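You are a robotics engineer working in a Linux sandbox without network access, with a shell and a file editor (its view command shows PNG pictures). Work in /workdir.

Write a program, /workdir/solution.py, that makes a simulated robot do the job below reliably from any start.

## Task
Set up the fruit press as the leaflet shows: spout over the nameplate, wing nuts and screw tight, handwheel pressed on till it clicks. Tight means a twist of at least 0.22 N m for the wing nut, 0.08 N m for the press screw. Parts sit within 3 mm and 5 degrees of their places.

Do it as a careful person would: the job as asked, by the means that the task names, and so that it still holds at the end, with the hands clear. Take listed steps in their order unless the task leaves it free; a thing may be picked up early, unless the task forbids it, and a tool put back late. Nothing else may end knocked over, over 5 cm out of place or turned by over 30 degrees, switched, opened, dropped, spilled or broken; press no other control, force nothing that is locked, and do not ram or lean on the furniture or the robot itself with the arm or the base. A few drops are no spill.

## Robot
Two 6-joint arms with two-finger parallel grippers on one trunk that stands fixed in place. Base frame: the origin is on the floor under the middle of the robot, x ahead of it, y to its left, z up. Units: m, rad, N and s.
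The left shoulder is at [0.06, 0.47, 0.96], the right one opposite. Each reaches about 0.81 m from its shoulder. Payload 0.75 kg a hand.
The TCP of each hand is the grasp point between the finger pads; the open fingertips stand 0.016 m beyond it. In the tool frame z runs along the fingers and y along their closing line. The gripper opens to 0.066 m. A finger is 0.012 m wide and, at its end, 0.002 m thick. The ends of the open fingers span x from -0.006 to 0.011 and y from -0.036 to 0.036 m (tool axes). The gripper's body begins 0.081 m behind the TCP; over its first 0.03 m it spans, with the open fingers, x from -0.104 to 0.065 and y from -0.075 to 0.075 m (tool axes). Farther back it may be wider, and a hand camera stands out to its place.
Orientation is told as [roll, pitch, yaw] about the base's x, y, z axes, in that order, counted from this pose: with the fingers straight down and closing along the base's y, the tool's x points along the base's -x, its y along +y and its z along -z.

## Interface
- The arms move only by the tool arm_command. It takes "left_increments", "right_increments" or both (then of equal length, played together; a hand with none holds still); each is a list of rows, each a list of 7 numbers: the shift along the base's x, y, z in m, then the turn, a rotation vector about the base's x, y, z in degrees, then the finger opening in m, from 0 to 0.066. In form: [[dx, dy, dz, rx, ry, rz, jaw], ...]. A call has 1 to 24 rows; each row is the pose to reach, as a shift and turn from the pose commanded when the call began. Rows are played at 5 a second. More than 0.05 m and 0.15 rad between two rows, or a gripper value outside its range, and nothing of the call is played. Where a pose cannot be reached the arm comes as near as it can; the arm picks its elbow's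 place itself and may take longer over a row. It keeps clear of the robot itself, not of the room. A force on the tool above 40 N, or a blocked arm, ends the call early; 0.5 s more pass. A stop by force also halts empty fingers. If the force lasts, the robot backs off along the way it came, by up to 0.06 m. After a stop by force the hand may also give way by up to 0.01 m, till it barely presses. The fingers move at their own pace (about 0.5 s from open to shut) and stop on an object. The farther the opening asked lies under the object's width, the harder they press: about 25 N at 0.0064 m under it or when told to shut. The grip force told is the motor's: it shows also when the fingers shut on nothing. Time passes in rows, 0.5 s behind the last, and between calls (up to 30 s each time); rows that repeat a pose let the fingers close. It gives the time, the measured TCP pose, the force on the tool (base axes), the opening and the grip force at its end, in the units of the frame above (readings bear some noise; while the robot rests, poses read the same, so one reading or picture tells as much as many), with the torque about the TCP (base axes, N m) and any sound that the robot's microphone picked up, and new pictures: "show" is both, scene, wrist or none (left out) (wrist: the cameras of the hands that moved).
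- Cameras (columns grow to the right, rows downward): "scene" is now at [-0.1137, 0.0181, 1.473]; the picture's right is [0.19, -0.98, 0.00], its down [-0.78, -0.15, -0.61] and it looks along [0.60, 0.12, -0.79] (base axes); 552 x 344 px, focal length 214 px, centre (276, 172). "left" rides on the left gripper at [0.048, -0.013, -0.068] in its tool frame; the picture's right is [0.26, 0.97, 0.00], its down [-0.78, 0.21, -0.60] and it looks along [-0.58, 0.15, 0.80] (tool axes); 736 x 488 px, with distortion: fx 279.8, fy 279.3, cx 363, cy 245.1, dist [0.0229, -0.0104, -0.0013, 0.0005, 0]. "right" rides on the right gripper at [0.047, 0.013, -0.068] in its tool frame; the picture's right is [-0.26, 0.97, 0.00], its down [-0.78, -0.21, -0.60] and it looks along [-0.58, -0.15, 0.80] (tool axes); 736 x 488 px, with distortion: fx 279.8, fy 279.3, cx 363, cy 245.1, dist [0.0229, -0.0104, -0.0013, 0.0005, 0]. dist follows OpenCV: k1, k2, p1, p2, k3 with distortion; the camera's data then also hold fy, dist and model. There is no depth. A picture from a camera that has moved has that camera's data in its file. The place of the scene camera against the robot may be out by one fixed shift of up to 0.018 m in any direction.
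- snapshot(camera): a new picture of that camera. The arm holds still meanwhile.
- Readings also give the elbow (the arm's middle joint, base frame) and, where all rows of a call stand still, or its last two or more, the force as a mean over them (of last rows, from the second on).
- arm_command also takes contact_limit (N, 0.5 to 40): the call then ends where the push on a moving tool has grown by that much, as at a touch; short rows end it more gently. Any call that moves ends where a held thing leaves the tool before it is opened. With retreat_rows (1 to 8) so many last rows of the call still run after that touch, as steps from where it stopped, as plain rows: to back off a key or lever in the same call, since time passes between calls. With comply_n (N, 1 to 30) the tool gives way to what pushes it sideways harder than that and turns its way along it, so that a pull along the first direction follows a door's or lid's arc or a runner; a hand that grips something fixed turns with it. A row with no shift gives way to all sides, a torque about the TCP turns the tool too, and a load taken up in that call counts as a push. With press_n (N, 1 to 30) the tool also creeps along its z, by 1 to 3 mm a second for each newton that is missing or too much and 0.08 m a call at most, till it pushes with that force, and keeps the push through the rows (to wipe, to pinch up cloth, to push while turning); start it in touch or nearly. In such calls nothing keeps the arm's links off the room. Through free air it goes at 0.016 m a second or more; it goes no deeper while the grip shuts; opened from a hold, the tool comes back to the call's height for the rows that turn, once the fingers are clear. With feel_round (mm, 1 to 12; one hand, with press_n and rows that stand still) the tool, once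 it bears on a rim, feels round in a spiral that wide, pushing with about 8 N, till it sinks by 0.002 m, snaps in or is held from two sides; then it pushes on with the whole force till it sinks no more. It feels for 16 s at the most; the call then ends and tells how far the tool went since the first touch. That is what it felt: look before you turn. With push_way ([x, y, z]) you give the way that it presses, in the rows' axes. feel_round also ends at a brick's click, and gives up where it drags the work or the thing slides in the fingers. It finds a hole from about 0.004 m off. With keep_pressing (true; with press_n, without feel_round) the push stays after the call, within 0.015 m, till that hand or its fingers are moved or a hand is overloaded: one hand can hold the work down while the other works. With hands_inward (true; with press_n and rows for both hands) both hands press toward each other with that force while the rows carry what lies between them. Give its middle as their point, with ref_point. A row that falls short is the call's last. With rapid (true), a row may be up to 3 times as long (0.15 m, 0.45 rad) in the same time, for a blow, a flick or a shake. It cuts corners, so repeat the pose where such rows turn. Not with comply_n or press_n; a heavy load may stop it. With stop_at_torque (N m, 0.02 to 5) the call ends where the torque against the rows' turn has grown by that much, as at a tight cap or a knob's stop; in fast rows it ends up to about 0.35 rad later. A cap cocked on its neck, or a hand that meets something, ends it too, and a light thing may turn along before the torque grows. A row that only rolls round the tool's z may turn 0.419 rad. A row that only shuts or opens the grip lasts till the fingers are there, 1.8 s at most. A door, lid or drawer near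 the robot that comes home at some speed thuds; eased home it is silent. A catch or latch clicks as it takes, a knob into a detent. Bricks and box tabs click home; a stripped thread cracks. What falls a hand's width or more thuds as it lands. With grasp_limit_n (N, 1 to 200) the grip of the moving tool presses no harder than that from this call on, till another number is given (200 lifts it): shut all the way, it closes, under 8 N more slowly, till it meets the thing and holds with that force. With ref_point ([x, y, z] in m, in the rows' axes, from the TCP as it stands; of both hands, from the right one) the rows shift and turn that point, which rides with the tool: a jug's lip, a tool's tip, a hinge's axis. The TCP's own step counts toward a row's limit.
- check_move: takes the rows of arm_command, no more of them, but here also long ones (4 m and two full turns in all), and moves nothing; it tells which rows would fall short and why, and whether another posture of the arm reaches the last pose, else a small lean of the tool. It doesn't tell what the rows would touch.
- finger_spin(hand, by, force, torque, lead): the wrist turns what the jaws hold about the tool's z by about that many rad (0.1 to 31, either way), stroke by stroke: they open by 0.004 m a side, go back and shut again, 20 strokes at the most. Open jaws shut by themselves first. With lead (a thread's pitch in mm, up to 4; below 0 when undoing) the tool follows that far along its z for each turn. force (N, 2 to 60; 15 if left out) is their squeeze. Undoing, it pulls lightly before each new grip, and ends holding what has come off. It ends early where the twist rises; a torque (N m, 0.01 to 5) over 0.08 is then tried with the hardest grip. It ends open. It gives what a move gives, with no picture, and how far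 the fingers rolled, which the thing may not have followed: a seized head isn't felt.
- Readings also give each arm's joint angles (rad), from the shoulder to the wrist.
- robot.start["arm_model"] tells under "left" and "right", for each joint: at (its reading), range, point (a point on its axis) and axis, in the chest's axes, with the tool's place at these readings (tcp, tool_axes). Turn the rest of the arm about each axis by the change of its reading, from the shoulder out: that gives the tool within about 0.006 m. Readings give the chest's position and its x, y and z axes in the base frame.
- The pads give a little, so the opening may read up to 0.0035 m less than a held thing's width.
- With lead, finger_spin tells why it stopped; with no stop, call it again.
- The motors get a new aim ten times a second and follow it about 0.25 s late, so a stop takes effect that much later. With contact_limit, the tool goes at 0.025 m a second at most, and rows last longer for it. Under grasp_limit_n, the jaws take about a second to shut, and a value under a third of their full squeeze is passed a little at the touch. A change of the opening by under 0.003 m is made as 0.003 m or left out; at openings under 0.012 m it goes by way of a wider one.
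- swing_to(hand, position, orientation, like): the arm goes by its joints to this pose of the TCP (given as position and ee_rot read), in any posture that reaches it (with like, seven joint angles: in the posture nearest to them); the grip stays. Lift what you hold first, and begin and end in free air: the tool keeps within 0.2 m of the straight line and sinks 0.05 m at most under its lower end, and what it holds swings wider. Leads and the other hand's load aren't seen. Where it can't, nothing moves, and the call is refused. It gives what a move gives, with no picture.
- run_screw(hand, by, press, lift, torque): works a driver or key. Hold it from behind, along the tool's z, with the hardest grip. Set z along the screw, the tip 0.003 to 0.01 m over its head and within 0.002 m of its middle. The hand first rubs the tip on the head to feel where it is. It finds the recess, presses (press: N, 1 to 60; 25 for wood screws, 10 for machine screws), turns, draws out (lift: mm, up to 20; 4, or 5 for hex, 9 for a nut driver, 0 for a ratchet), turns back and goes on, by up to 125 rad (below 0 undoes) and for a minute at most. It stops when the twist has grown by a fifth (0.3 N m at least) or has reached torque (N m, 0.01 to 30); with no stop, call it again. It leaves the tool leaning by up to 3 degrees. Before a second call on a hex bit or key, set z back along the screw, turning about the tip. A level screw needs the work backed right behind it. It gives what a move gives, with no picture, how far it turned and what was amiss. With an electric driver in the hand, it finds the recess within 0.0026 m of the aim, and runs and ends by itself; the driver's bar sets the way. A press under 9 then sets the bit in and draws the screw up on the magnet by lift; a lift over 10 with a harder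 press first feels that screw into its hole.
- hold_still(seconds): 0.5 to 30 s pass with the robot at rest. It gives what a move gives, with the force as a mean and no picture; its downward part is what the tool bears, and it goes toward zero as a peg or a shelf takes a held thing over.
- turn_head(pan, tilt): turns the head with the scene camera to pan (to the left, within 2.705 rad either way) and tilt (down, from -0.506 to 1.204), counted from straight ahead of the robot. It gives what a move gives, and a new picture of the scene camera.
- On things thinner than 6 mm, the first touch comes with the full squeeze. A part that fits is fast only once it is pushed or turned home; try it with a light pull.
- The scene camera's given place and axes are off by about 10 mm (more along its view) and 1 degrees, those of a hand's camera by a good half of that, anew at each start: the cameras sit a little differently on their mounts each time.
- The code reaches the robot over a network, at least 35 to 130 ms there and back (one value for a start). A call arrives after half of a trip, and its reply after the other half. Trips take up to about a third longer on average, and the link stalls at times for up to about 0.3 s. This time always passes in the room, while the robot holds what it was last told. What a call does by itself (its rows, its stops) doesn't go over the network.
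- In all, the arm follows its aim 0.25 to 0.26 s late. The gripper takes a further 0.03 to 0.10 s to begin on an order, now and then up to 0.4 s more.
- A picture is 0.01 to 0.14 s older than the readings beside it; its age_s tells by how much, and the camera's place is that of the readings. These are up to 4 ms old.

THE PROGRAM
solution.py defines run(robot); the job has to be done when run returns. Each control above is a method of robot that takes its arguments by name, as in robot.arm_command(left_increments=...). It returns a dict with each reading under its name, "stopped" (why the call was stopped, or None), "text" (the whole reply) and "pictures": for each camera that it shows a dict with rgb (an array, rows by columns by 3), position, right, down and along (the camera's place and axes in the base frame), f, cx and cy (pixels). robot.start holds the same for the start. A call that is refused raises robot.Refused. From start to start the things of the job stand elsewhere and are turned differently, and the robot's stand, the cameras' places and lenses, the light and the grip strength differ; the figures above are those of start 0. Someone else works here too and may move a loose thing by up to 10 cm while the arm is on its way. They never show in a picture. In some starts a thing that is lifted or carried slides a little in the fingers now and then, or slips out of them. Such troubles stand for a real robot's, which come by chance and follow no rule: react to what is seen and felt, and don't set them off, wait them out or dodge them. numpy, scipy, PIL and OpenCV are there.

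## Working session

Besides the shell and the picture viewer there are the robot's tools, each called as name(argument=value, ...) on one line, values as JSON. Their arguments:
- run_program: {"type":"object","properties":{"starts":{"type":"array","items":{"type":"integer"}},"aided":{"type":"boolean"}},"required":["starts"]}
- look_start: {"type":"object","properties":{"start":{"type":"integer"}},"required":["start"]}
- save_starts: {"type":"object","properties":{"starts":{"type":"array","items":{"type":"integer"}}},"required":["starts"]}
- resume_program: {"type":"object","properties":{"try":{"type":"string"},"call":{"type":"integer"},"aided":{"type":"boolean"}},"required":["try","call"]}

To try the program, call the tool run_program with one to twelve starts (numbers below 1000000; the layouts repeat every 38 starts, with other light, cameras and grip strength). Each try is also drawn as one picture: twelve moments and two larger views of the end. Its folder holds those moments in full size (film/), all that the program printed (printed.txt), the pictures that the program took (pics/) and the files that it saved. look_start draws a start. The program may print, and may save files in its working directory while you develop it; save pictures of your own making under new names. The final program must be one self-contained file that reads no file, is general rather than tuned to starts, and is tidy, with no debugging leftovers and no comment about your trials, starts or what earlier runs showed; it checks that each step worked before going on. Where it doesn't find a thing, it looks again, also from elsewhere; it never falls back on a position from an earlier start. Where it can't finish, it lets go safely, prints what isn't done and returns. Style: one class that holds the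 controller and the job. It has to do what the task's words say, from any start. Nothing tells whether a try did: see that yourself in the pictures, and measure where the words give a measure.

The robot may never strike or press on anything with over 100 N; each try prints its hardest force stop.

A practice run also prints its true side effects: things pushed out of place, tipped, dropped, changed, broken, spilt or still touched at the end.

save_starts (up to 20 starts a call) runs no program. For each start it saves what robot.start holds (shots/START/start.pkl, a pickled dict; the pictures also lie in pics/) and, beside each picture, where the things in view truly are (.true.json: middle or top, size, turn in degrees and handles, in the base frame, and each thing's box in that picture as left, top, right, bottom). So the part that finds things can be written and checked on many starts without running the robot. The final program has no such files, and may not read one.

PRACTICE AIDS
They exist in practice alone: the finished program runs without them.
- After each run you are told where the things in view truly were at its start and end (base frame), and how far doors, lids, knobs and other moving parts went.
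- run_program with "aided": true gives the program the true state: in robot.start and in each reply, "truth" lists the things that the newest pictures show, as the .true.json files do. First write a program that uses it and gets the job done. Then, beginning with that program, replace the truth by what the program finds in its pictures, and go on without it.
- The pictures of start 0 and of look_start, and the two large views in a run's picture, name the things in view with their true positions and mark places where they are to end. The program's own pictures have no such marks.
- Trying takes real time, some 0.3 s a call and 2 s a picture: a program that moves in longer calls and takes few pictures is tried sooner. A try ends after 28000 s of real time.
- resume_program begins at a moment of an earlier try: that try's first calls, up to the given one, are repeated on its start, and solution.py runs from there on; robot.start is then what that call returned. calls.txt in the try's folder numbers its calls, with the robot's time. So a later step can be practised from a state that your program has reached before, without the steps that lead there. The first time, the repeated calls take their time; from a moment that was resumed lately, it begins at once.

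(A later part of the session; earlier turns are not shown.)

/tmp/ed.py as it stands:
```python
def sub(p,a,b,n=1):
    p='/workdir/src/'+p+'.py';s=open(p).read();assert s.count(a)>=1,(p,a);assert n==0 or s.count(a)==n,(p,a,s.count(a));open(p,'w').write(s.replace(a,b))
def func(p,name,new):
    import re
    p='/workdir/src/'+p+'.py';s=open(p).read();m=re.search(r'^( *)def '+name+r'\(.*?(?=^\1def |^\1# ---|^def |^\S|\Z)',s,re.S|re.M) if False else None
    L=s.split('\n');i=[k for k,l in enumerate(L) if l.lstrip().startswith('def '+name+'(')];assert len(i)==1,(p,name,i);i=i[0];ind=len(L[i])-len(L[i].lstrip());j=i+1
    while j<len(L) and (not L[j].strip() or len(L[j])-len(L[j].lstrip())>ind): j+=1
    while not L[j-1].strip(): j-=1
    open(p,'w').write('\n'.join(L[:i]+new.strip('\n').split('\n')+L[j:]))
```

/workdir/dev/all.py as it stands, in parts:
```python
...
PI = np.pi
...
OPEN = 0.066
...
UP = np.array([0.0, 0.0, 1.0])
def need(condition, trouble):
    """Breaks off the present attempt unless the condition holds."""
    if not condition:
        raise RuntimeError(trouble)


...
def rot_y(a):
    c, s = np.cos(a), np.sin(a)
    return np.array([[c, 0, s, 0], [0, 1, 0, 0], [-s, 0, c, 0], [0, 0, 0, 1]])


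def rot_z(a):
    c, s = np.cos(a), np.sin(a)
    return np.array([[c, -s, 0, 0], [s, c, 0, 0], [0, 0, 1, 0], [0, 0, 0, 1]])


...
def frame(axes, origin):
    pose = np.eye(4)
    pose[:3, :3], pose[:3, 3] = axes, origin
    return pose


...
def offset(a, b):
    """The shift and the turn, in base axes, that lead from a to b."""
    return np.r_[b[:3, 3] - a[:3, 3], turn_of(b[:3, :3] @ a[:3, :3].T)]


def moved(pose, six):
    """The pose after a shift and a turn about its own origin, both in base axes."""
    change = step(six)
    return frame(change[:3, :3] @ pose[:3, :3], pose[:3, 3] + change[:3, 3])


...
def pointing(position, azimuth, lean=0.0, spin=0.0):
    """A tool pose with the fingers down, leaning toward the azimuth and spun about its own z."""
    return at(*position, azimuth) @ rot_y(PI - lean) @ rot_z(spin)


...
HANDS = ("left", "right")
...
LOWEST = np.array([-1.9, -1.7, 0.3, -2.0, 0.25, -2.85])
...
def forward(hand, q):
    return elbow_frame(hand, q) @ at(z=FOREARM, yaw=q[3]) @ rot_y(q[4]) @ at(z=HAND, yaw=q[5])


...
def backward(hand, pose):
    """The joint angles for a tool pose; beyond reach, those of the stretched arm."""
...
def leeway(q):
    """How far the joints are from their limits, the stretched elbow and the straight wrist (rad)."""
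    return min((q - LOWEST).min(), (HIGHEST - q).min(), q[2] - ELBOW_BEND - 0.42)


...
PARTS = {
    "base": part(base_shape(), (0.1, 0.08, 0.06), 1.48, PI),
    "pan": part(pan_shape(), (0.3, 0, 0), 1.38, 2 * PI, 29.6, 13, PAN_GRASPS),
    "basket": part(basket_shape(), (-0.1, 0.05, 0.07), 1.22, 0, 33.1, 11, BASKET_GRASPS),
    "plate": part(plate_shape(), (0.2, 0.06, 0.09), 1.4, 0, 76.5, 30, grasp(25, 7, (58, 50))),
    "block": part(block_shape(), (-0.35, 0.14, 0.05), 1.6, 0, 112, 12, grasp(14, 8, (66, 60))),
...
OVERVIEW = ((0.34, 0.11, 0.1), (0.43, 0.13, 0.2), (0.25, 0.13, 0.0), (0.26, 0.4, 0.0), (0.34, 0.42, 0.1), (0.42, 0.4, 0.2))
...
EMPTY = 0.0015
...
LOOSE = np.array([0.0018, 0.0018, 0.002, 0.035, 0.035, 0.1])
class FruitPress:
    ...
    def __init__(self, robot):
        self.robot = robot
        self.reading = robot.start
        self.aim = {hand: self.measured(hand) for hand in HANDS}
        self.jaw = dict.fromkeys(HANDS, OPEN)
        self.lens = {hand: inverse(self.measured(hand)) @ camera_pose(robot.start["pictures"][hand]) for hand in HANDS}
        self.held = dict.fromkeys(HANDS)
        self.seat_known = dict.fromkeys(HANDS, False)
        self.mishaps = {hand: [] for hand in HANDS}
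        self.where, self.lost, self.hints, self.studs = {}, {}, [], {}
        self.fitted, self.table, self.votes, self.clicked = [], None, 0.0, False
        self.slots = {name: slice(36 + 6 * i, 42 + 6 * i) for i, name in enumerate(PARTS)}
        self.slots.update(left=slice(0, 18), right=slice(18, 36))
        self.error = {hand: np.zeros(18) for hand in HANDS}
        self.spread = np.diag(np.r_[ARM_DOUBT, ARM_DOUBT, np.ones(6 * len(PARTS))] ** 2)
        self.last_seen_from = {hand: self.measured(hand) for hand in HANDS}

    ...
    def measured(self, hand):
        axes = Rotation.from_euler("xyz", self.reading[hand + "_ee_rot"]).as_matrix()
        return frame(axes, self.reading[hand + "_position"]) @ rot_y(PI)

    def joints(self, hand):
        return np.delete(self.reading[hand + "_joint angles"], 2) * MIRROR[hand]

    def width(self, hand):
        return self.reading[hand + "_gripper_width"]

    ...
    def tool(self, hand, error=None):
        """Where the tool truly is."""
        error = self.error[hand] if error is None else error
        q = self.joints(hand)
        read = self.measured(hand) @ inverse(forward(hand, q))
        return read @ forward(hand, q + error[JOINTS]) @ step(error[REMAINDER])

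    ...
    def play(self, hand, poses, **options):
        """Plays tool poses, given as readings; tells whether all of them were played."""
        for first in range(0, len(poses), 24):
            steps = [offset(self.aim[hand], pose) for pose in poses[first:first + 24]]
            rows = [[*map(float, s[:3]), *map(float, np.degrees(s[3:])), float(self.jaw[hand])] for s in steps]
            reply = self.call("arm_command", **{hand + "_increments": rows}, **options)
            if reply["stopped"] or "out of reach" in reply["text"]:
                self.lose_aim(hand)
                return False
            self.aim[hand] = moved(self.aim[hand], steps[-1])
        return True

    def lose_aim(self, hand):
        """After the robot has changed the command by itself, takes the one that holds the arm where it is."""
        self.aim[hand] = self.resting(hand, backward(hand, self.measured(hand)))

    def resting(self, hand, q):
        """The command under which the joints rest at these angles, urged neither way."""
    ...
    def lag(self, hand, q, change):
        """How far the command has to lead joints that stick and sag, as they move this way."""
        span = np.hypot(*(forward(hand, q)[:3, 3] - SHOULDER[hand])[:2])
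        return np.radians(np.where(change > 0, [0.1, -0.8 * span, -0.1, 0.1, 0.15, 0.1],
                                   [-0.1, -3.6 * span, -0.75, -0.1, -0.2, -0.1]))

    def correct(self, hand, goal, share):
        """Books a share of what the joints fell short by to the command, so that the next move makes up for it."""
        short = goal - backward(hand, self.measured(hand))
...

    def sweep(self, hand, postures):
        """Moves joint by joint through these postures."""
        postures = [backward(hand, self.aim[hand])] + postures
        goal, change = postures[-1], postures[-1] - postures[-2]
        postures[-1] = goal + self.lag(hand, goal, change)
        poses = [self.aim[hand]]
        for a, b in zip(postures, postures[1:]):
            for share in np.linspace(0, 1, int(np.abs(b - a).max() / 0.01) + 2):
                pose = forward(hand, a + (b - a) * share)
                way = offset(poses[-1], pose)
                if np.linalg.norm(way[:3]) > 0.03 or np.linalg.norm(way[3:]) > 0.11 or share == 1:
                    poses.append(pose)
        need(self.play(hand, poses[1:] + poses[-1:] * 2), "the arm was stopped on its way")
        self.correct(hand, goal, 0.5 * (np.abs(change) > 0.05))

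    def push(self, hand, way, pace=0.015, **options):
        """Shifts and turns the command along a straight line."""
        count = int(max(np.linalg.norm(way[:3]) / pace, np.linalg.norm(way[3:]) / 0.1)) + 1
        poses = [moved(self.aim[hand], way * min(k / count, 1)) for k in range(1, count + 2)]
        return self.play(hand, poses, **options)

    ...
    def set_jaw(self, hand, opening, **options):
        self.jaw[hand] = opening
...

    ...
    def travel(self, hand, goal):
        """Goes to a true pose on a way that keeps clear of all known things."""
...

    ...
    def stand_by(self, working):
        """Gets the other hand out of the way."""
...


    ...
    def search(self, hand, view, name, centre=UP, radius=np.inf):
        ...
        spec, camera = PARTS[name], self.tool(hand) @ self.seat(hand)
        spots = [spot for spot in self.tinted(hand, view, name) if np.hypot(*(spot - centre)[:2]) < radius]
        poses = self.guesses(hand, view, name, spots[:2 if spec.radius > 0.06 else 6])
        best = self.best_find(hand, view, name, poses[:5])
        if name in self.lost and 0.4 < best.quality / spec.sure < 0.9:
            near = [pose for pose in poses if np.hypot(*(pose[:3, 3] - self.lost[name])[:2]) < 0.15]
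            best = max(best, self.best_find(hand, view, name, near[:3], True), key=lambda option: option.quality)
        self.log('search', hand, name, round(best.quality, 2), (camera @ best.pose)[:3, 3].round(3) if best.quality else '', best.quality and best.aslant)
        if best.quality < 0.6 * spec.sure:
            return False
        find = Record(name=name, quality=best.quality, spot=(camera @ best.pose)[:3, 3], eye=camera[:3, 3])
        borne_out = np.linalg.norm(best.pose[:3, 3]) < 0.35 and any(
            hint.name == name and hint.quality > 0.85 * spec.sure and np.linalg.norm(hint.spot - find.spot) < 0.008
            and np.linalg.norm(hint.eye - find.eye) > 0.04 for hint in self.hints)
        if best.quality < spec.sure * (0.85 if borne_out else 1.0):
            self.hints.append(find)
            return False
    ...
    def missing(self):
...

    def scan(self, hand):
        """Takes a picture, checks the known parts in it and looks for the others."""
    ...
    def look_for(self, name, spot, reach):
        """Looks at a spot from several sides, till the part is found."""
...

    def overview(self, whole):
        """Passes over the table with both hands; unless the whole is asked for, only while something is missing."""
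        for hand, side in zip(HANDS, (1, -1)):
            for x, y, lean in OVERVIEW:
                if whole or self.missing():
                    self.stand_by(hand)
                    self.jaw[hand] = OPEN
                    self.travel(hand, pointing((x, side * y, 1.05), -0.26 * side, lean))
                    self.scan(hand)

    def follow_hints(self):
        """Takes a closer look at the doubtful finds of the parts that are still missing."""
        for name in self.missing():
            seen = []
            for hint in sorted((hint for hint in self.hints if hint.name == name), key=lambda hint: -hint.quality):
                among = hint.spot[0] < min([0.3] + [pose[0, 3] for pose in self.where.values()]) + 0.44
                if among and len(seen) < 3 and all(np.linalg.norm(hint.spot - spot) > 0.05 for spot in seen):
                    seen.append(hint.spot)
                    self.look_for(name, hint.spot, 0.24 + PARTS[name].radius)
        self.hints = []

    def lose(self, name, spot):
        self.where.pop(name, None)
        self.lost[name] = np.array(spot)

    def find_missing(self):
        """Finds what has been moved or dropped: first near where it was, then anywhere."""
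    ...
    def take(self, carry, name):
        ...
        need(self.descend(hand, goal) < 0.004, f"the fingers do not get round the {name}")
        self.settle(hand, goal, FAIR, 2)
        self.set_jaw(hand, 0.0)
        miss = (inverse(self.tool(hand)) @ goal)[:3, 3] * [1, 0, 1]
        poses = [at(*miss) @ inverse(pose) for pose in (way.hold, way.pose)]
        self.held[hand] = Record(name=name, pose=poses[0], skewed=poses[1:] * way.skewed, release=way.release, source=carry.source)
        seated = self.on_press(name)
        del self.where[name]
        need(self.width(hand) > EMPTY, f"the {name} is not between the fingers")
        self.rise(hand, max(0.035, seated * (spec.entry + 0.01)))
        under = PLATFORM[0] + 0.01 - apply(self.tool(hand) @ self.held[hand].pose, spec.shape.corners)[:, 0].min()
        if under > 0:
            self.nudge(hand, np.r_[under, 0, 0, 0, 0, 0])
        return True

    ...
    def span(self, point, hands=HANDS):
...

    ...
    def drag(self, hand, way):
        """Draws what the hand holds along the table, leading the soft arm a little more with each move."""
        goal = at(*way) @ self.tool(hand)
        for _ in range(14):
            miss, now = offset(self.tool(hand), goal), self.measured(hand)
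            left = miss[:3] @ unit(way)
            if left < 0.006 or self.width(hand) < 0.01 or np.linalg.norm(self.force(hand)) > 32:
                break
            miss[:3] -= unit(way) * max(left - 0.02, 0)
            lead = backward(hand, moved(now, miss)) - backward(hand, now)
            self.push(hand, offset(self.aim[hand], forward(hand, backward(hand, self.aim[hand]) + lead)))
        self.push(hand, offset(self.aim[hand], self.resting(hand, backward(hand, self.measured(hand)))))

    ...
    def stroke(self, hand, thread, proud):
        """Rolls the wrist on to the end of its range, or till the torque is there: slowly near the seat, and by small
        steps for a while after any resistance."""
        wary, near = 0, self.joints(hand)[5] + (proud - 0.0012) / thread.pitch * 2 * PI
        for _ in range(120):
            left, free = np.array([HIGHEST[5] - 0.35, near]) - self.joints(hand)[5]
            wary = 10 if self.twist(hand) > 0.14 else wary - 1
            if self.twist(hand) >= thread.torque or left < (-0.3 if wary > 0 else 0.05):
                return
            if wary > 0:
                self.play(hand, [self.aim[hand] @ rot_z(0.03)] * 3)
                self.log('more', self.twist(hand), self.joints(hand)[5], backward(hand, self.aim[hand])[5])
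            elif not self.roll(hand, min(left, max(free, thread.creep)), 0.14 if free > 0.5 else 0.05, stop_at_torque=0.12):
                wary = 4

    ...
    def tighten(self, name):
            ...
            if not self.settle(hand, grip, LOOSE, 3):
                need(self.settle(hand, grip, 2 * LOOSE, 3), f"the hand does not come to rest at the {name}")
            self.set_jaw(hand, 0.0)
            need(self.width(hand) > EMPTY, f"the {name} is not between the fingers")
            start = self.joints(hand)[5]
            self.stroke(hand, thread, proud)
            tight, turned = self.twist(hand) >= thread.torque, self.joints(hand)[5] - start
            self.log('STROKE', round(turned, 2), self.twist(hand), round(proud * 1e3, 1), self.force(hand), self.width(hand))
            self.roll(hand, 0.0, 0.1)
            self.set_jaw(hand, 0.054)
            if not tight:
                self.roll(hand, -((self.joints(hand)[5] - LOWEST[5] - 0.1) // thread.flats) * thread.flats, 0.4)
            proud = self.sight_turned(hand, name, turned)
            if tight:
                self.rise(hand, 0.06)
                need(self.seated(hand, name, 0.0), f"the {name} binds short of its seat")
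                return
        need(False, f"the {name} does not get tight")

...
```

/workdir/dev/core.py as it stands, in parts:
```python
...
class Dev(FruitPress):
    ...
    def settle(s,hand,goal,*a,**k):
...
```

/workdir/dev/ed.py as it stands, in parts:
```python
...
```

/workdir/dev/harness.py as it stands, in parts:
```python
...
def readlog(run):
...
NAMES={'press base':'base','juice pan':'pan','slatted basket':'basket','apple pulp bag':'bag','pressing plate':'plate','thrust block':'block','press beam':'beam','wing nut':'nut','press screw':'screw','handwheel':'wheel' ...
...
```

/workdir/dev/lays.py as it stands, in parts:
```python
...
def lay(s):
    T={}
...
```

View /workdir/dev/v.png

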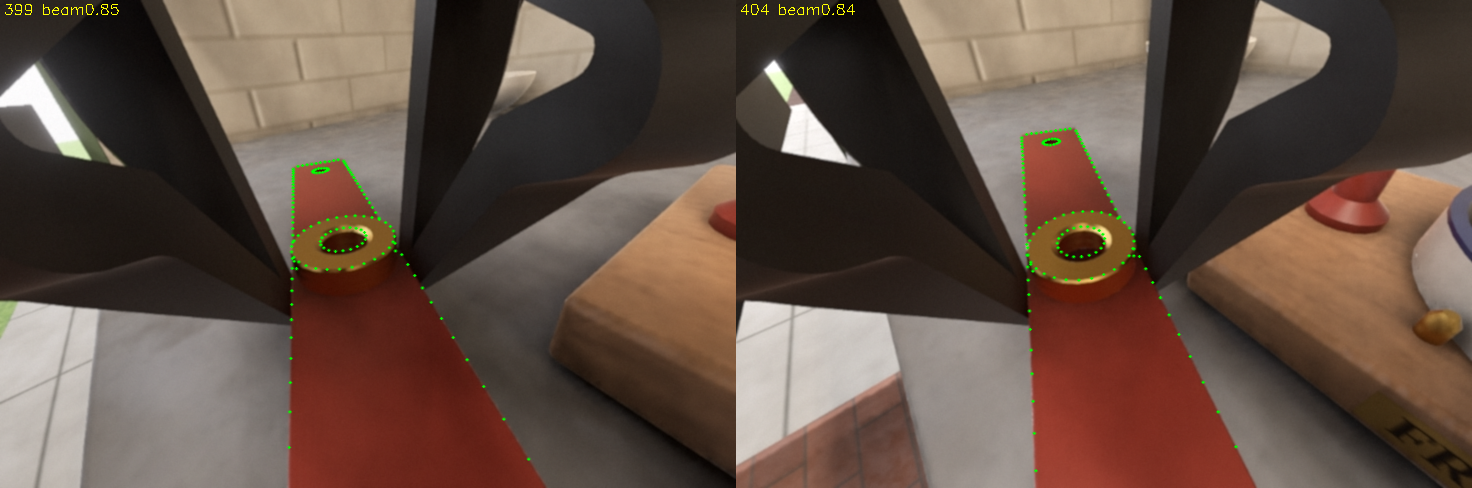

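```bash
cd /workdir/dev; ls ../runs/040_start233/film; python3 - <<'EOF'
from core import *
d,L=readlog('040_start233')
for n in range(432,437):
    r=L[n][2]
    if L[n][0]!='arm_command': print(n,L[n][0]);continue
    rows=L[n][1]['right_increments'];T={t['name']:t for t in r.get('truth',[])}
    print(n,len(rows),r['clock'],r['right_position'],r['right_ee_rot'],r['right_joint angles'],r['right_force'])
print(np.round(np.array(L[435][1]['right_increments'])*[1e3,1e3,1e3,1,1,1,1e3],1)[:6]);print(L[398][2]['clock'],L[400][2]['clock'])
EOF
grep -h "STOP" ../runs/03[4-9]*/dev.txt ../runs/040*/dev.txt | grep -v "torque grew\|snap" | sed 's/^[0-9]* //; s/row [0-9]*/row N/; s/stops so far: [0-9]*//' | cut -c1-150 | sort | uniq -c | sort -rn | head; grep -l "was blocked" ../runs/03[4-9]*/dev.txt ../runs/040*/dev.txt
```

```text
00_0s.png
01_39s.png
02_120s.png
03_173s.png
04_245s.png
05_389s.png
06_535s.png
07_826s.png
08_967s.png
09_1134s.png
10_1398s.png
11_1559s.png
432 2 640.7 [0.2941, 0.1233, 0.7609] [0.04, -0.428, 1.058] [1.201, 0.998, 0.0, 1.021, -0.031, 0.695, 0.154] [-1.8, -4.7, 2.9]
433 5 642.4 [0.2933, 0.1197, 0.7851] [0.035, -0.405, 1.056] [1.201, 0.953, 0.0, 1.018, -0.033, 0.766, 0.157] [0.4, 0.2, -6.1]
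434 snapshot
435 15 646.8 [0.4101, -0.0602, 0.9762] [0.031, -0.414, 1.433] [0.763, 0.438, 0.0, 1.29, 0.309, 1.121, -0.771] [5.4, 5.1, -2.5]
436 snapshot
[[  1.7   4.2  31.6  -0.   -0.   -0.    0. ]
 [  2.5   6.1  63.6  -0.   -0.   -0.    0. ]
 [  2.4   5.7  96.   -0.   -0.   -0.    0. ]
 [  1.3   3.1 128.4  -0.   -0.   -0.    0. ]
 [  0.    0.  150.   -0.   -0.    0.    0. ]
 [ 22.2 -22.  153.9  -1.2  -0.2   3.    0. ]]
600.2 602.5
      6 STOP ["left hand out of reach, approached as far as the arm can: row N (row 1: the arm would meet the robot's body; s"]
      5 STOP ['stopped in row N (left hand): the held thing left the tool; the commanded pose is now the measured one']
      4 STOP ['stopped in row N (right hand): the held thing left the tool; the commanded pose is now the measured one']
      3 STOP ['', 'stopped in row N (right hand): the arm was blocked; the commanded pose is now the measured one']
      2 STOP ['heard: thud', 'stopped in row N (right hand): the held thing left the tool; the commanded pose is now the measured one']
      2 STOP ['heard: thud', 'stopped in row N (left hand): the held thing left the tool; the commanded pose is now the measured one']
      1 STOP ['the right tool went since the first touch: [-0.0011, 0.0021, -0.0231]', 'stopped in row N (right hand): it sank and bears again, or is held fro
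      1 STOP ['the right tool went since the first touch: [-0.0007, 0.0001, -0.011]', 'stopped in row N (right hand): it sank and bears again, or is held from
      1 STOP ['the left tool went since the first touch: [-0.0048, 0.0016, -0.0127]', '', 'stopped in row N (left hand): it sank and bears again, or is held f
      1 STOP ['the left tool went since the first touch: [-0.0011, 0.0005, -0.0083]', 'stopped in row N (left hand): it sank and bears again, or is held from 
../runs/035_start117/dev.txt
../runs/039_start204/dev.txt
../runs/040_start233/dev.txt
```

View /workdir/runs/040_start233/film.png

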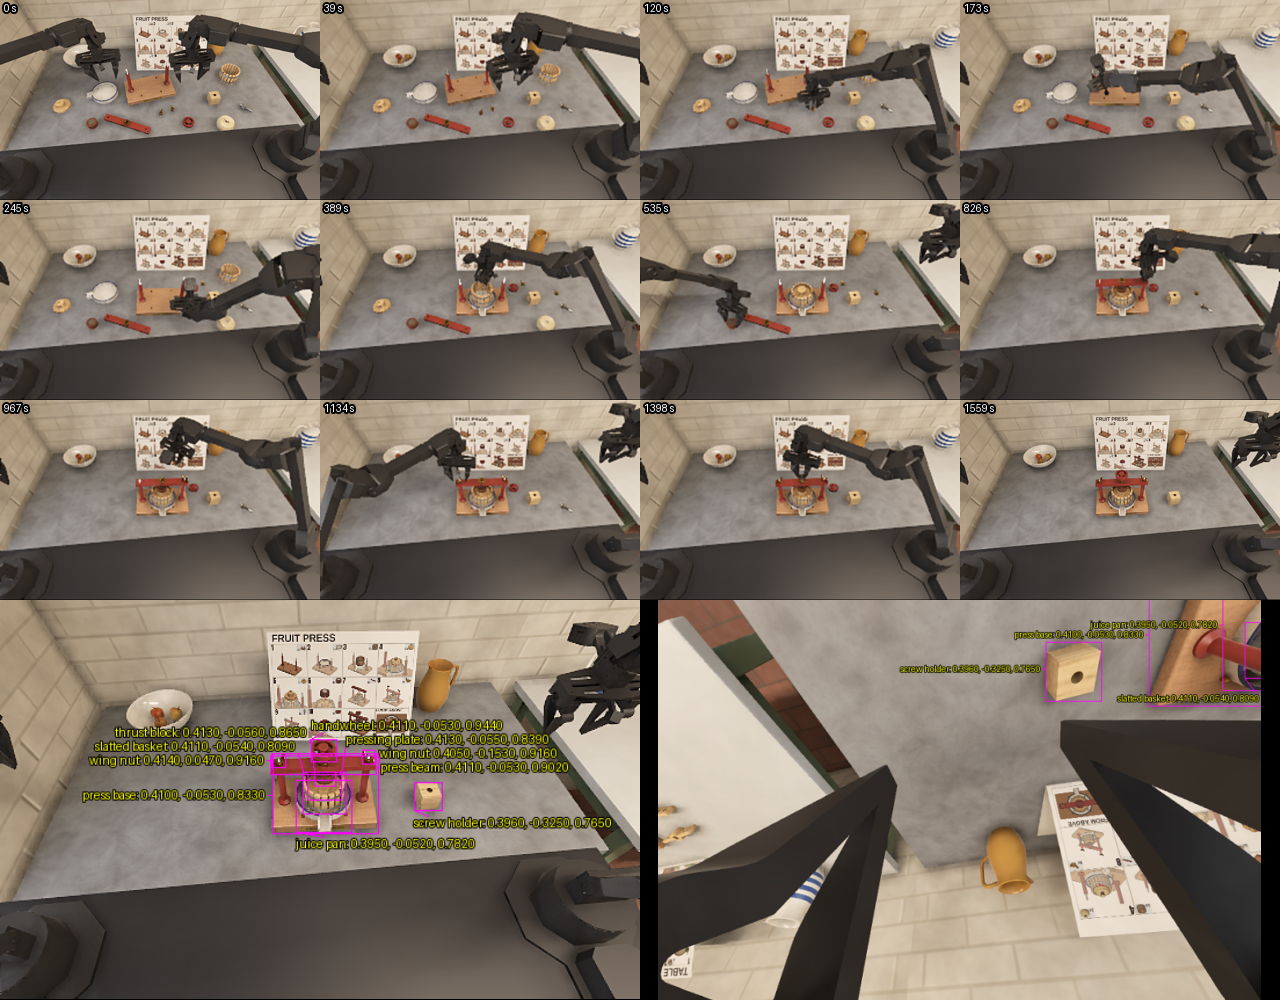

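```bash
cd /workdir/dev; cat /tmp/t33.out; python3 - <<'EOF'
from core import *
for run in ('035_start117','039_start204','040_start233'):
    d,L=readlog(run)
    for n in range(len(L)):
        if 'was blocked' in L[n][2]['text']:
            m=n-1
            while 'right_position' not in L[m][2]: m-=1
            for k in (m,n):
                r=L[k][2];print(run,k,r['clock'],r['right_position'],r['right_joint angles'],r['right_force'],r['right_gripper_width'],r['stopped'])
            r=L[m][2];T=frame(Rotation.from_euler('xyz',r['right_ee_rot']).as_matrix(),r['right_position'])@rot_y(PI)
            q0=backward('right',T)
            print(np.round([backward('right',moved(T,np.r_[w[:3],np.radians(w[3:6])]))-q0 for w in L[n][1]['right_increments'][:6]],2))
EOF
```

```text
035_start117 484 729.0 [0.3803, -0.1432, 0.9274] [0.777, 0.38, 0.0, 1.492, 0.047, 1.246, 0.646] [-3.2, -3.1, 4.4] 0.0172 None
035_start117 485 734.8 [0.3801, -0.1435, 0.9275] [0.778, 0.377, 0.0, 1.497, 0.042, 1.243, 1.957] [2.1, 0.8, 0.2] 0.024 stopped in row 24 (right hand): the arm was blocked; the commanded pose is now the measured one
[[ 0.   -0.    0.    0.    0.01 -0.02]
 [ 0.   -0.    0.    0.01  0.01  0.04]
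 [ 0.   -0.    0.    0.01  0.    0.11]
 [-0.   -0.    0.    0.01  0.    0.18]
 [-0.   -0.    0.01  0.01  0.    0.24]
 [-0.   -0.    0.01  0.01  0.    0.31]]
039_start204 742 1140.8 [0.4263, -0.0227, 0.9294] [0.897, 0.965, 0.0, 0.447, -0.035, 1.723, 2.485] [-0.8, -1.3, -2.4] 0.0541 None
039_start204 743 1142.6 [0.432, -0.0284, 0.9244] [0.883, 0.967, 0.0, 0.463, -0.037, 1.714, 1.229] [-4.8, -5.9, -1.0] 0.0534 stopped in row 7 (right hand): the arm was blocked; the commanded pose is now the measured one
[[-0.   -0.01  0.05 -0.   -0.03 -0.  ]
 [ 0.01 -0.01  0.06 -0.02 -0.04 -0.38]
 [ 0.01 -0.03  0.09 -0.03 -0.06 -0.76]
 [ 0.01 -0.05  0.14 -0.04 -0.1  -1.13]
 [ 0.01 -0.08  0.19 -0.04 -0.14 -1.51]
 [ 0.01 -0.1   0.23 -0.04 -0.17 -1.89]]
040_start233 398 600.2 [0.2918, 0.122, 0.7879] [1.204, 0.951, 0.0, 1.011, -0.026, 0.77, 0.152] [3.8, 7.8, -5.4] 0.0318 None
040_start233 400 602.5 [0.2749, 0.0792, 0.7629] [1.204, 0.911, 0.0, 1.147, -0.024, 0.824, 0.155] [-2.2, -4.8, -3.4] 0.0318 stopped in row 4 (right hand): the arm was blocked; the commanded pose is now the measured one
[[-0.   -0.09  0.07 -0.    0.02  0.  ]
 [-0.   -0.19  0.15 -0.    0.04  0.  ]
 [-0.   -0.28  0.22 -0.    0.06  0.  ]
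 [-0.   -0.37  0.29 -0.    0.08  0.  ]
 [-0.   -0.44  0.34  0.    0.1   0.  ]
 [-0.06 -0.45  0.33  0.04  0.15 -0.13]]
```

```bash
cd /workdir/dev; python3 - <<'EOF'
from ed import *
func('e_ctl','roll','''
    def roll(self, hand, start, angle, pace, **options):
        """Rolls the wrist alone by this angle, from a command."""
        count = int(abs(angle) / pace) + 1
        return self.play(hand, [start @ rot_z(angle * min(k / count, 1)) for k in range(count + 2)], **options)
''')
func('e_ctl','lose_aim','''
    def lose_aim(self, hand):
        """After the robot has changed the command by itself, takes the one that holds the arm where it is."""
        self.aim[hand] = self.resting(hand)
''')
func('e_ctl','resting','''
    def resting(self, hand):
        """The command under which the joints rest where they are, urged neither way."""
        q = backward(hand, self.measured(hand))
        return forward(hand, q + (self.lag(hand, q, 1) + self.lag(hand, q, -1)) / 2)

    def relax(self, hand):
        self.push(hand, offset(self.aim[hand], self.resting(hand)))
''')
sub('f_tow','self.push(hand, offset(self.aim[hand], self.resting(hand, backward(hand, self.measured(hand)))))','self.relax(hand)')
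sub('g_job','self.push(hand, offset(self.aim[hand], self.resting(hand, backward(hand, self.measured(hand)))))','self.relax(hand)')
sub('g_job','''            elif not self.roll(hand, min(left, max(free, thread.creep)), 0.14 if free > 0.5 else 0.05, stop_at_torque=0.12):
''','''            elif not self.roll(hand, self.resting(hand), min(left, max(free, thread.creep)), 0.14 if free > 0.5 else 0.05,
                               stop_at_torque=0.12):
''')
sub('g_job','''            need(self.width(hand) > EMPTY, f"the {name} is not between the fingers")
            start = self.joints''','''            need(EMPTY < self.width(hand) < 0.029, f"the {name} is not between the fingers")
            start = self.joints''')
sub('g_job','''            self.roll(hand, 0.0, 0.1)
            self.set_jaw(hand, 0.054)
            if not tight:
                self.roll(hand, -((self.joints(hand)[5] - LOWEST[5] - 0.1) // thread.flats) * thread.flats, 0.4)
''','''            self.relax(hand)
            self.set_jaw(hand, 0.054)
            if not tight:
                self.settle(hand, frame(self.tool(hand)[:3, :3], grip[:3, 3] + 0.008 * UP), 2 * LOOSE, 3)
                flats = (self.joints(hand)[5] - LOWEST[5] - 0.1) // thread.flats
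                self.roll(hand, self.aim[hand], -flats * thread.flats, 0.4)
''')
func('e_ctl','sweep','''
    def sweep(self, hand, postures):
        """Moves joint by joint through these postures; the shoulder lifts a stretched arm only slowly."""
        postures = [backward(hand, self.aim[hand])] + postures
        goal, change = postures[-1], postures[-1] - postures[-2]
        postures[-1] = goal + self.lag(hand, goal, change)
        poses, shoulder = [self.aim[hand]], postures[0][1]
        for a, b in zip(postures, postures[1:]):
            for share in np.linspace(0, 1, int(np.abs(b - a).max() / 0.01) + 2):
                q = a + (b - a) * share
                pose = forward(hand, q)
                way = offset(poses[-1], pose)
                heavy = self.span(pose[:3, 3], [hand]) > 0.52 and shoulder - q[1] > (0.02 if self.held[hand] else 0.045)
                if np.linalg.norm(way[:3]) > 0.03 or np.linalg.norm(way[3:]) > 0.11 or share == 1 or heavy:
                    poses.append(pose)
                    shoulder = q[1]
        need(self.play(hand, poses[1:] + poses[-1:] * 2), "the arm was stopped on its way")
        self.correct(hand, goal, 0.5 * (np.abs(change) > 0.05))
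''')
func('e_find','overview','''
    def overview(self, whole):
        """Passes over the table with both hands; unless the whole is asked for, only while something is missing,
        and each time from somewhat other places."""
        for hand, side in zip(HANDS, (1, -1)):
            for x, y, lean in OVERVIEW:
                if whole or self.missing():
                    dx, dy, turn = self.chance.uniform(-1, 1, 3) * (0.025, 0.05, 0.5) * (not whole)
                    self.stand_by(hand)
                    self.jaw[hand] = OPEN
                    self.travel(hand, pointing((x + dx, side * y + dy, 1.05), -0.26 * side, lean, turn))
                    self.scan(hand)
''')
func('e_find','follow_hints','''
    def follow_hints(self):
        """Takes a closer look at the doubtful finds of the parts that are still missing; new ones come first."""
        def promise(hint):
            return hint.quality - 0.3 * sum(np.linalg.norm(hint.spot - spot) < 0.03 for spot in self.followed)

        for name in self.missing():
            seen = []
            for hint in sorted((hint for hint in self.hints if hint.name == name), key=promise, reverse=True):
                among = hint.spot[0] < min([0.3] + [pose[0, 3] for pose in self.where.values()]) + 0.44
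                if among and len(seen) < 3 and all(np.linalg.norm(hint.spot - spot) > 0.05 for spot in seen):
                    seen.append(hint.spot)
                    self.look_for(name, hint.spot, 0.24 + PARTS[name].radius)
            self.followed += seen
        self.hints = []
''')
sub('e_find','if best.quality < 0.6 * spec.sure:','if best.quality < 0.35 * spec.sure:')
sub('e_ctl','''        self.where, self.lost, self.hints, self.studs = {}, {}, [], {}
''','''        self.where, self.lost, self.hints, self.followed, self.studs = {}, {}, [], [], {}
        self.chance = np.random.default_rng(0)
''')
EOF
grep -n "resting\|\.roll(" ../src/*.py; cat /tmp/t33.out; python3 - <<'EOF'
from core import *
for h,side in zip(HANDS,(1,-1)):
  for x,y,lean in OVERVIEW:
    print(round(min(leeway(backward(h,pointing((x+dx,side*y+dy,1.05),-.26*side,lean,t))) for dx in (-.025,.025) for dy in (-.05,.05) for t in (-.5,.5)),2),round(leeway(backward(h,pointing((x,side*y,1.05),-.26*side,lean))),2),end=' | ')
EOF
```

```text
../src/b_parts.py:110:                     for a, b in zip(flat, np.roll(flat, -1, 0))])
../src/c_cam.py:144:        near = np.max([np.roll(edges, k, 1) * np.exp(-0.5 * (k / blur) ** 2) for k in range(-12, 13)], 0)
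../src/e_ctl.py:222:        self.aim[hand] = self.resting(hand)
../src/e_ctl.py:224:    def resting(self, hand):
../src/e_ctl.py:230:        self.push(hand, offset(self.aim[hand], self.resting(hand)))
../src/g_job.py:139:            elif not self.roll(hand, self.resting(hand), min(left, max(free, thread.creep)), 0.14 if free > 0.5 else 0.05,
../src/g_job.py:179:                self.roll(hand, self.aim[hand], -flats * thread.flats, 0.4)
0.24 0.55 | -0.03 0.46 | 0.46 0.54 | 0.5 0.54 | 0.66 0.68 | 0.77 0.79 | 0.24 0.55 | -0.03 0.46 | 0.46 0.54 | 0.5 0.54 | 0.66 0.68 | 0.77 0.79 | 
```

```bash
cd /workdir/dev; python3 - <<'EOF'
from core import *
from lays import lay
print(sorted(round(max(t['centre'][0] for t in lay(s) if t['name'] in NAMES)-min(t['centre'][0] for t in lay(s) if t['name'] in NAMES),2) for s in range(38))[-8:])
print(sorted(round(t['centre'][0]-min(t['centre'][0] for t in lay(s) if t['name'] in NAMES),2) for s in range(38) for t in lay(s) if t['name'] not in NAMES)[:12])
print(sorted(round(min(t['centre'][0] for t in lay(s) if t['name'] in NAMES),2) for s in range(38)))
EOF
cat /tmp/o1 /tmp/o2; rm -rf ../data/src041; cp -r ../src ../data/src041
```

```text
[0.35, 0.36, 0.36, 0.36, 0.36, 0.37, 0.37, 0.42]
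[0.42, 0.43, 0.47, 0.48, 0.48, 0.48, 0.49, 0.51, 0.52, 0.53, 0.55]
[0.22, 0.22, 0.23, 0.23, 0.23, 0.24, 0.24, 0.24, 0.25, 0.26, 0.26, 0.26, 0.27, 0.27, 0.27, 0.28, 0.28, 0.28, 0.29, 0.3, 0.31, 0.31, 0.31, 0.32, 0.32, 0.32, 0.32, 0.32, 0.33, 0.33, 0.34, 0.34, 0.35, 0.36, 0.37, 0.41, 0.41, 0.41]
152 24 s worst (11, 'plate') [('pan', np.float64(0.5))] screw 1.03
156 20 s worst (12, 'bag') [] screw 1.24
158 17 s worst (8, 'bag') [] screw 1.08
160 26 s worst (9, 'plate') [('pan', np.float64(0.33))] screw 1.58
162 19 s worst (4, 'nut1') [] screw 1.33
154 29 s worst (6, 'nut2') [('pan', np.float64(0.45))] screw 1.44
157 26 s worst (7, 'basket') [('pan', np.float64(0.96))] screw 1.09
159 23 s worst (11, 'screw') [] screw 1.27
161 27 s worst (8, 'screw') [('pan', np.float64(0.33))] screw 1.1
163 22 s worst (8, 'bag') [] screw 1.21
```

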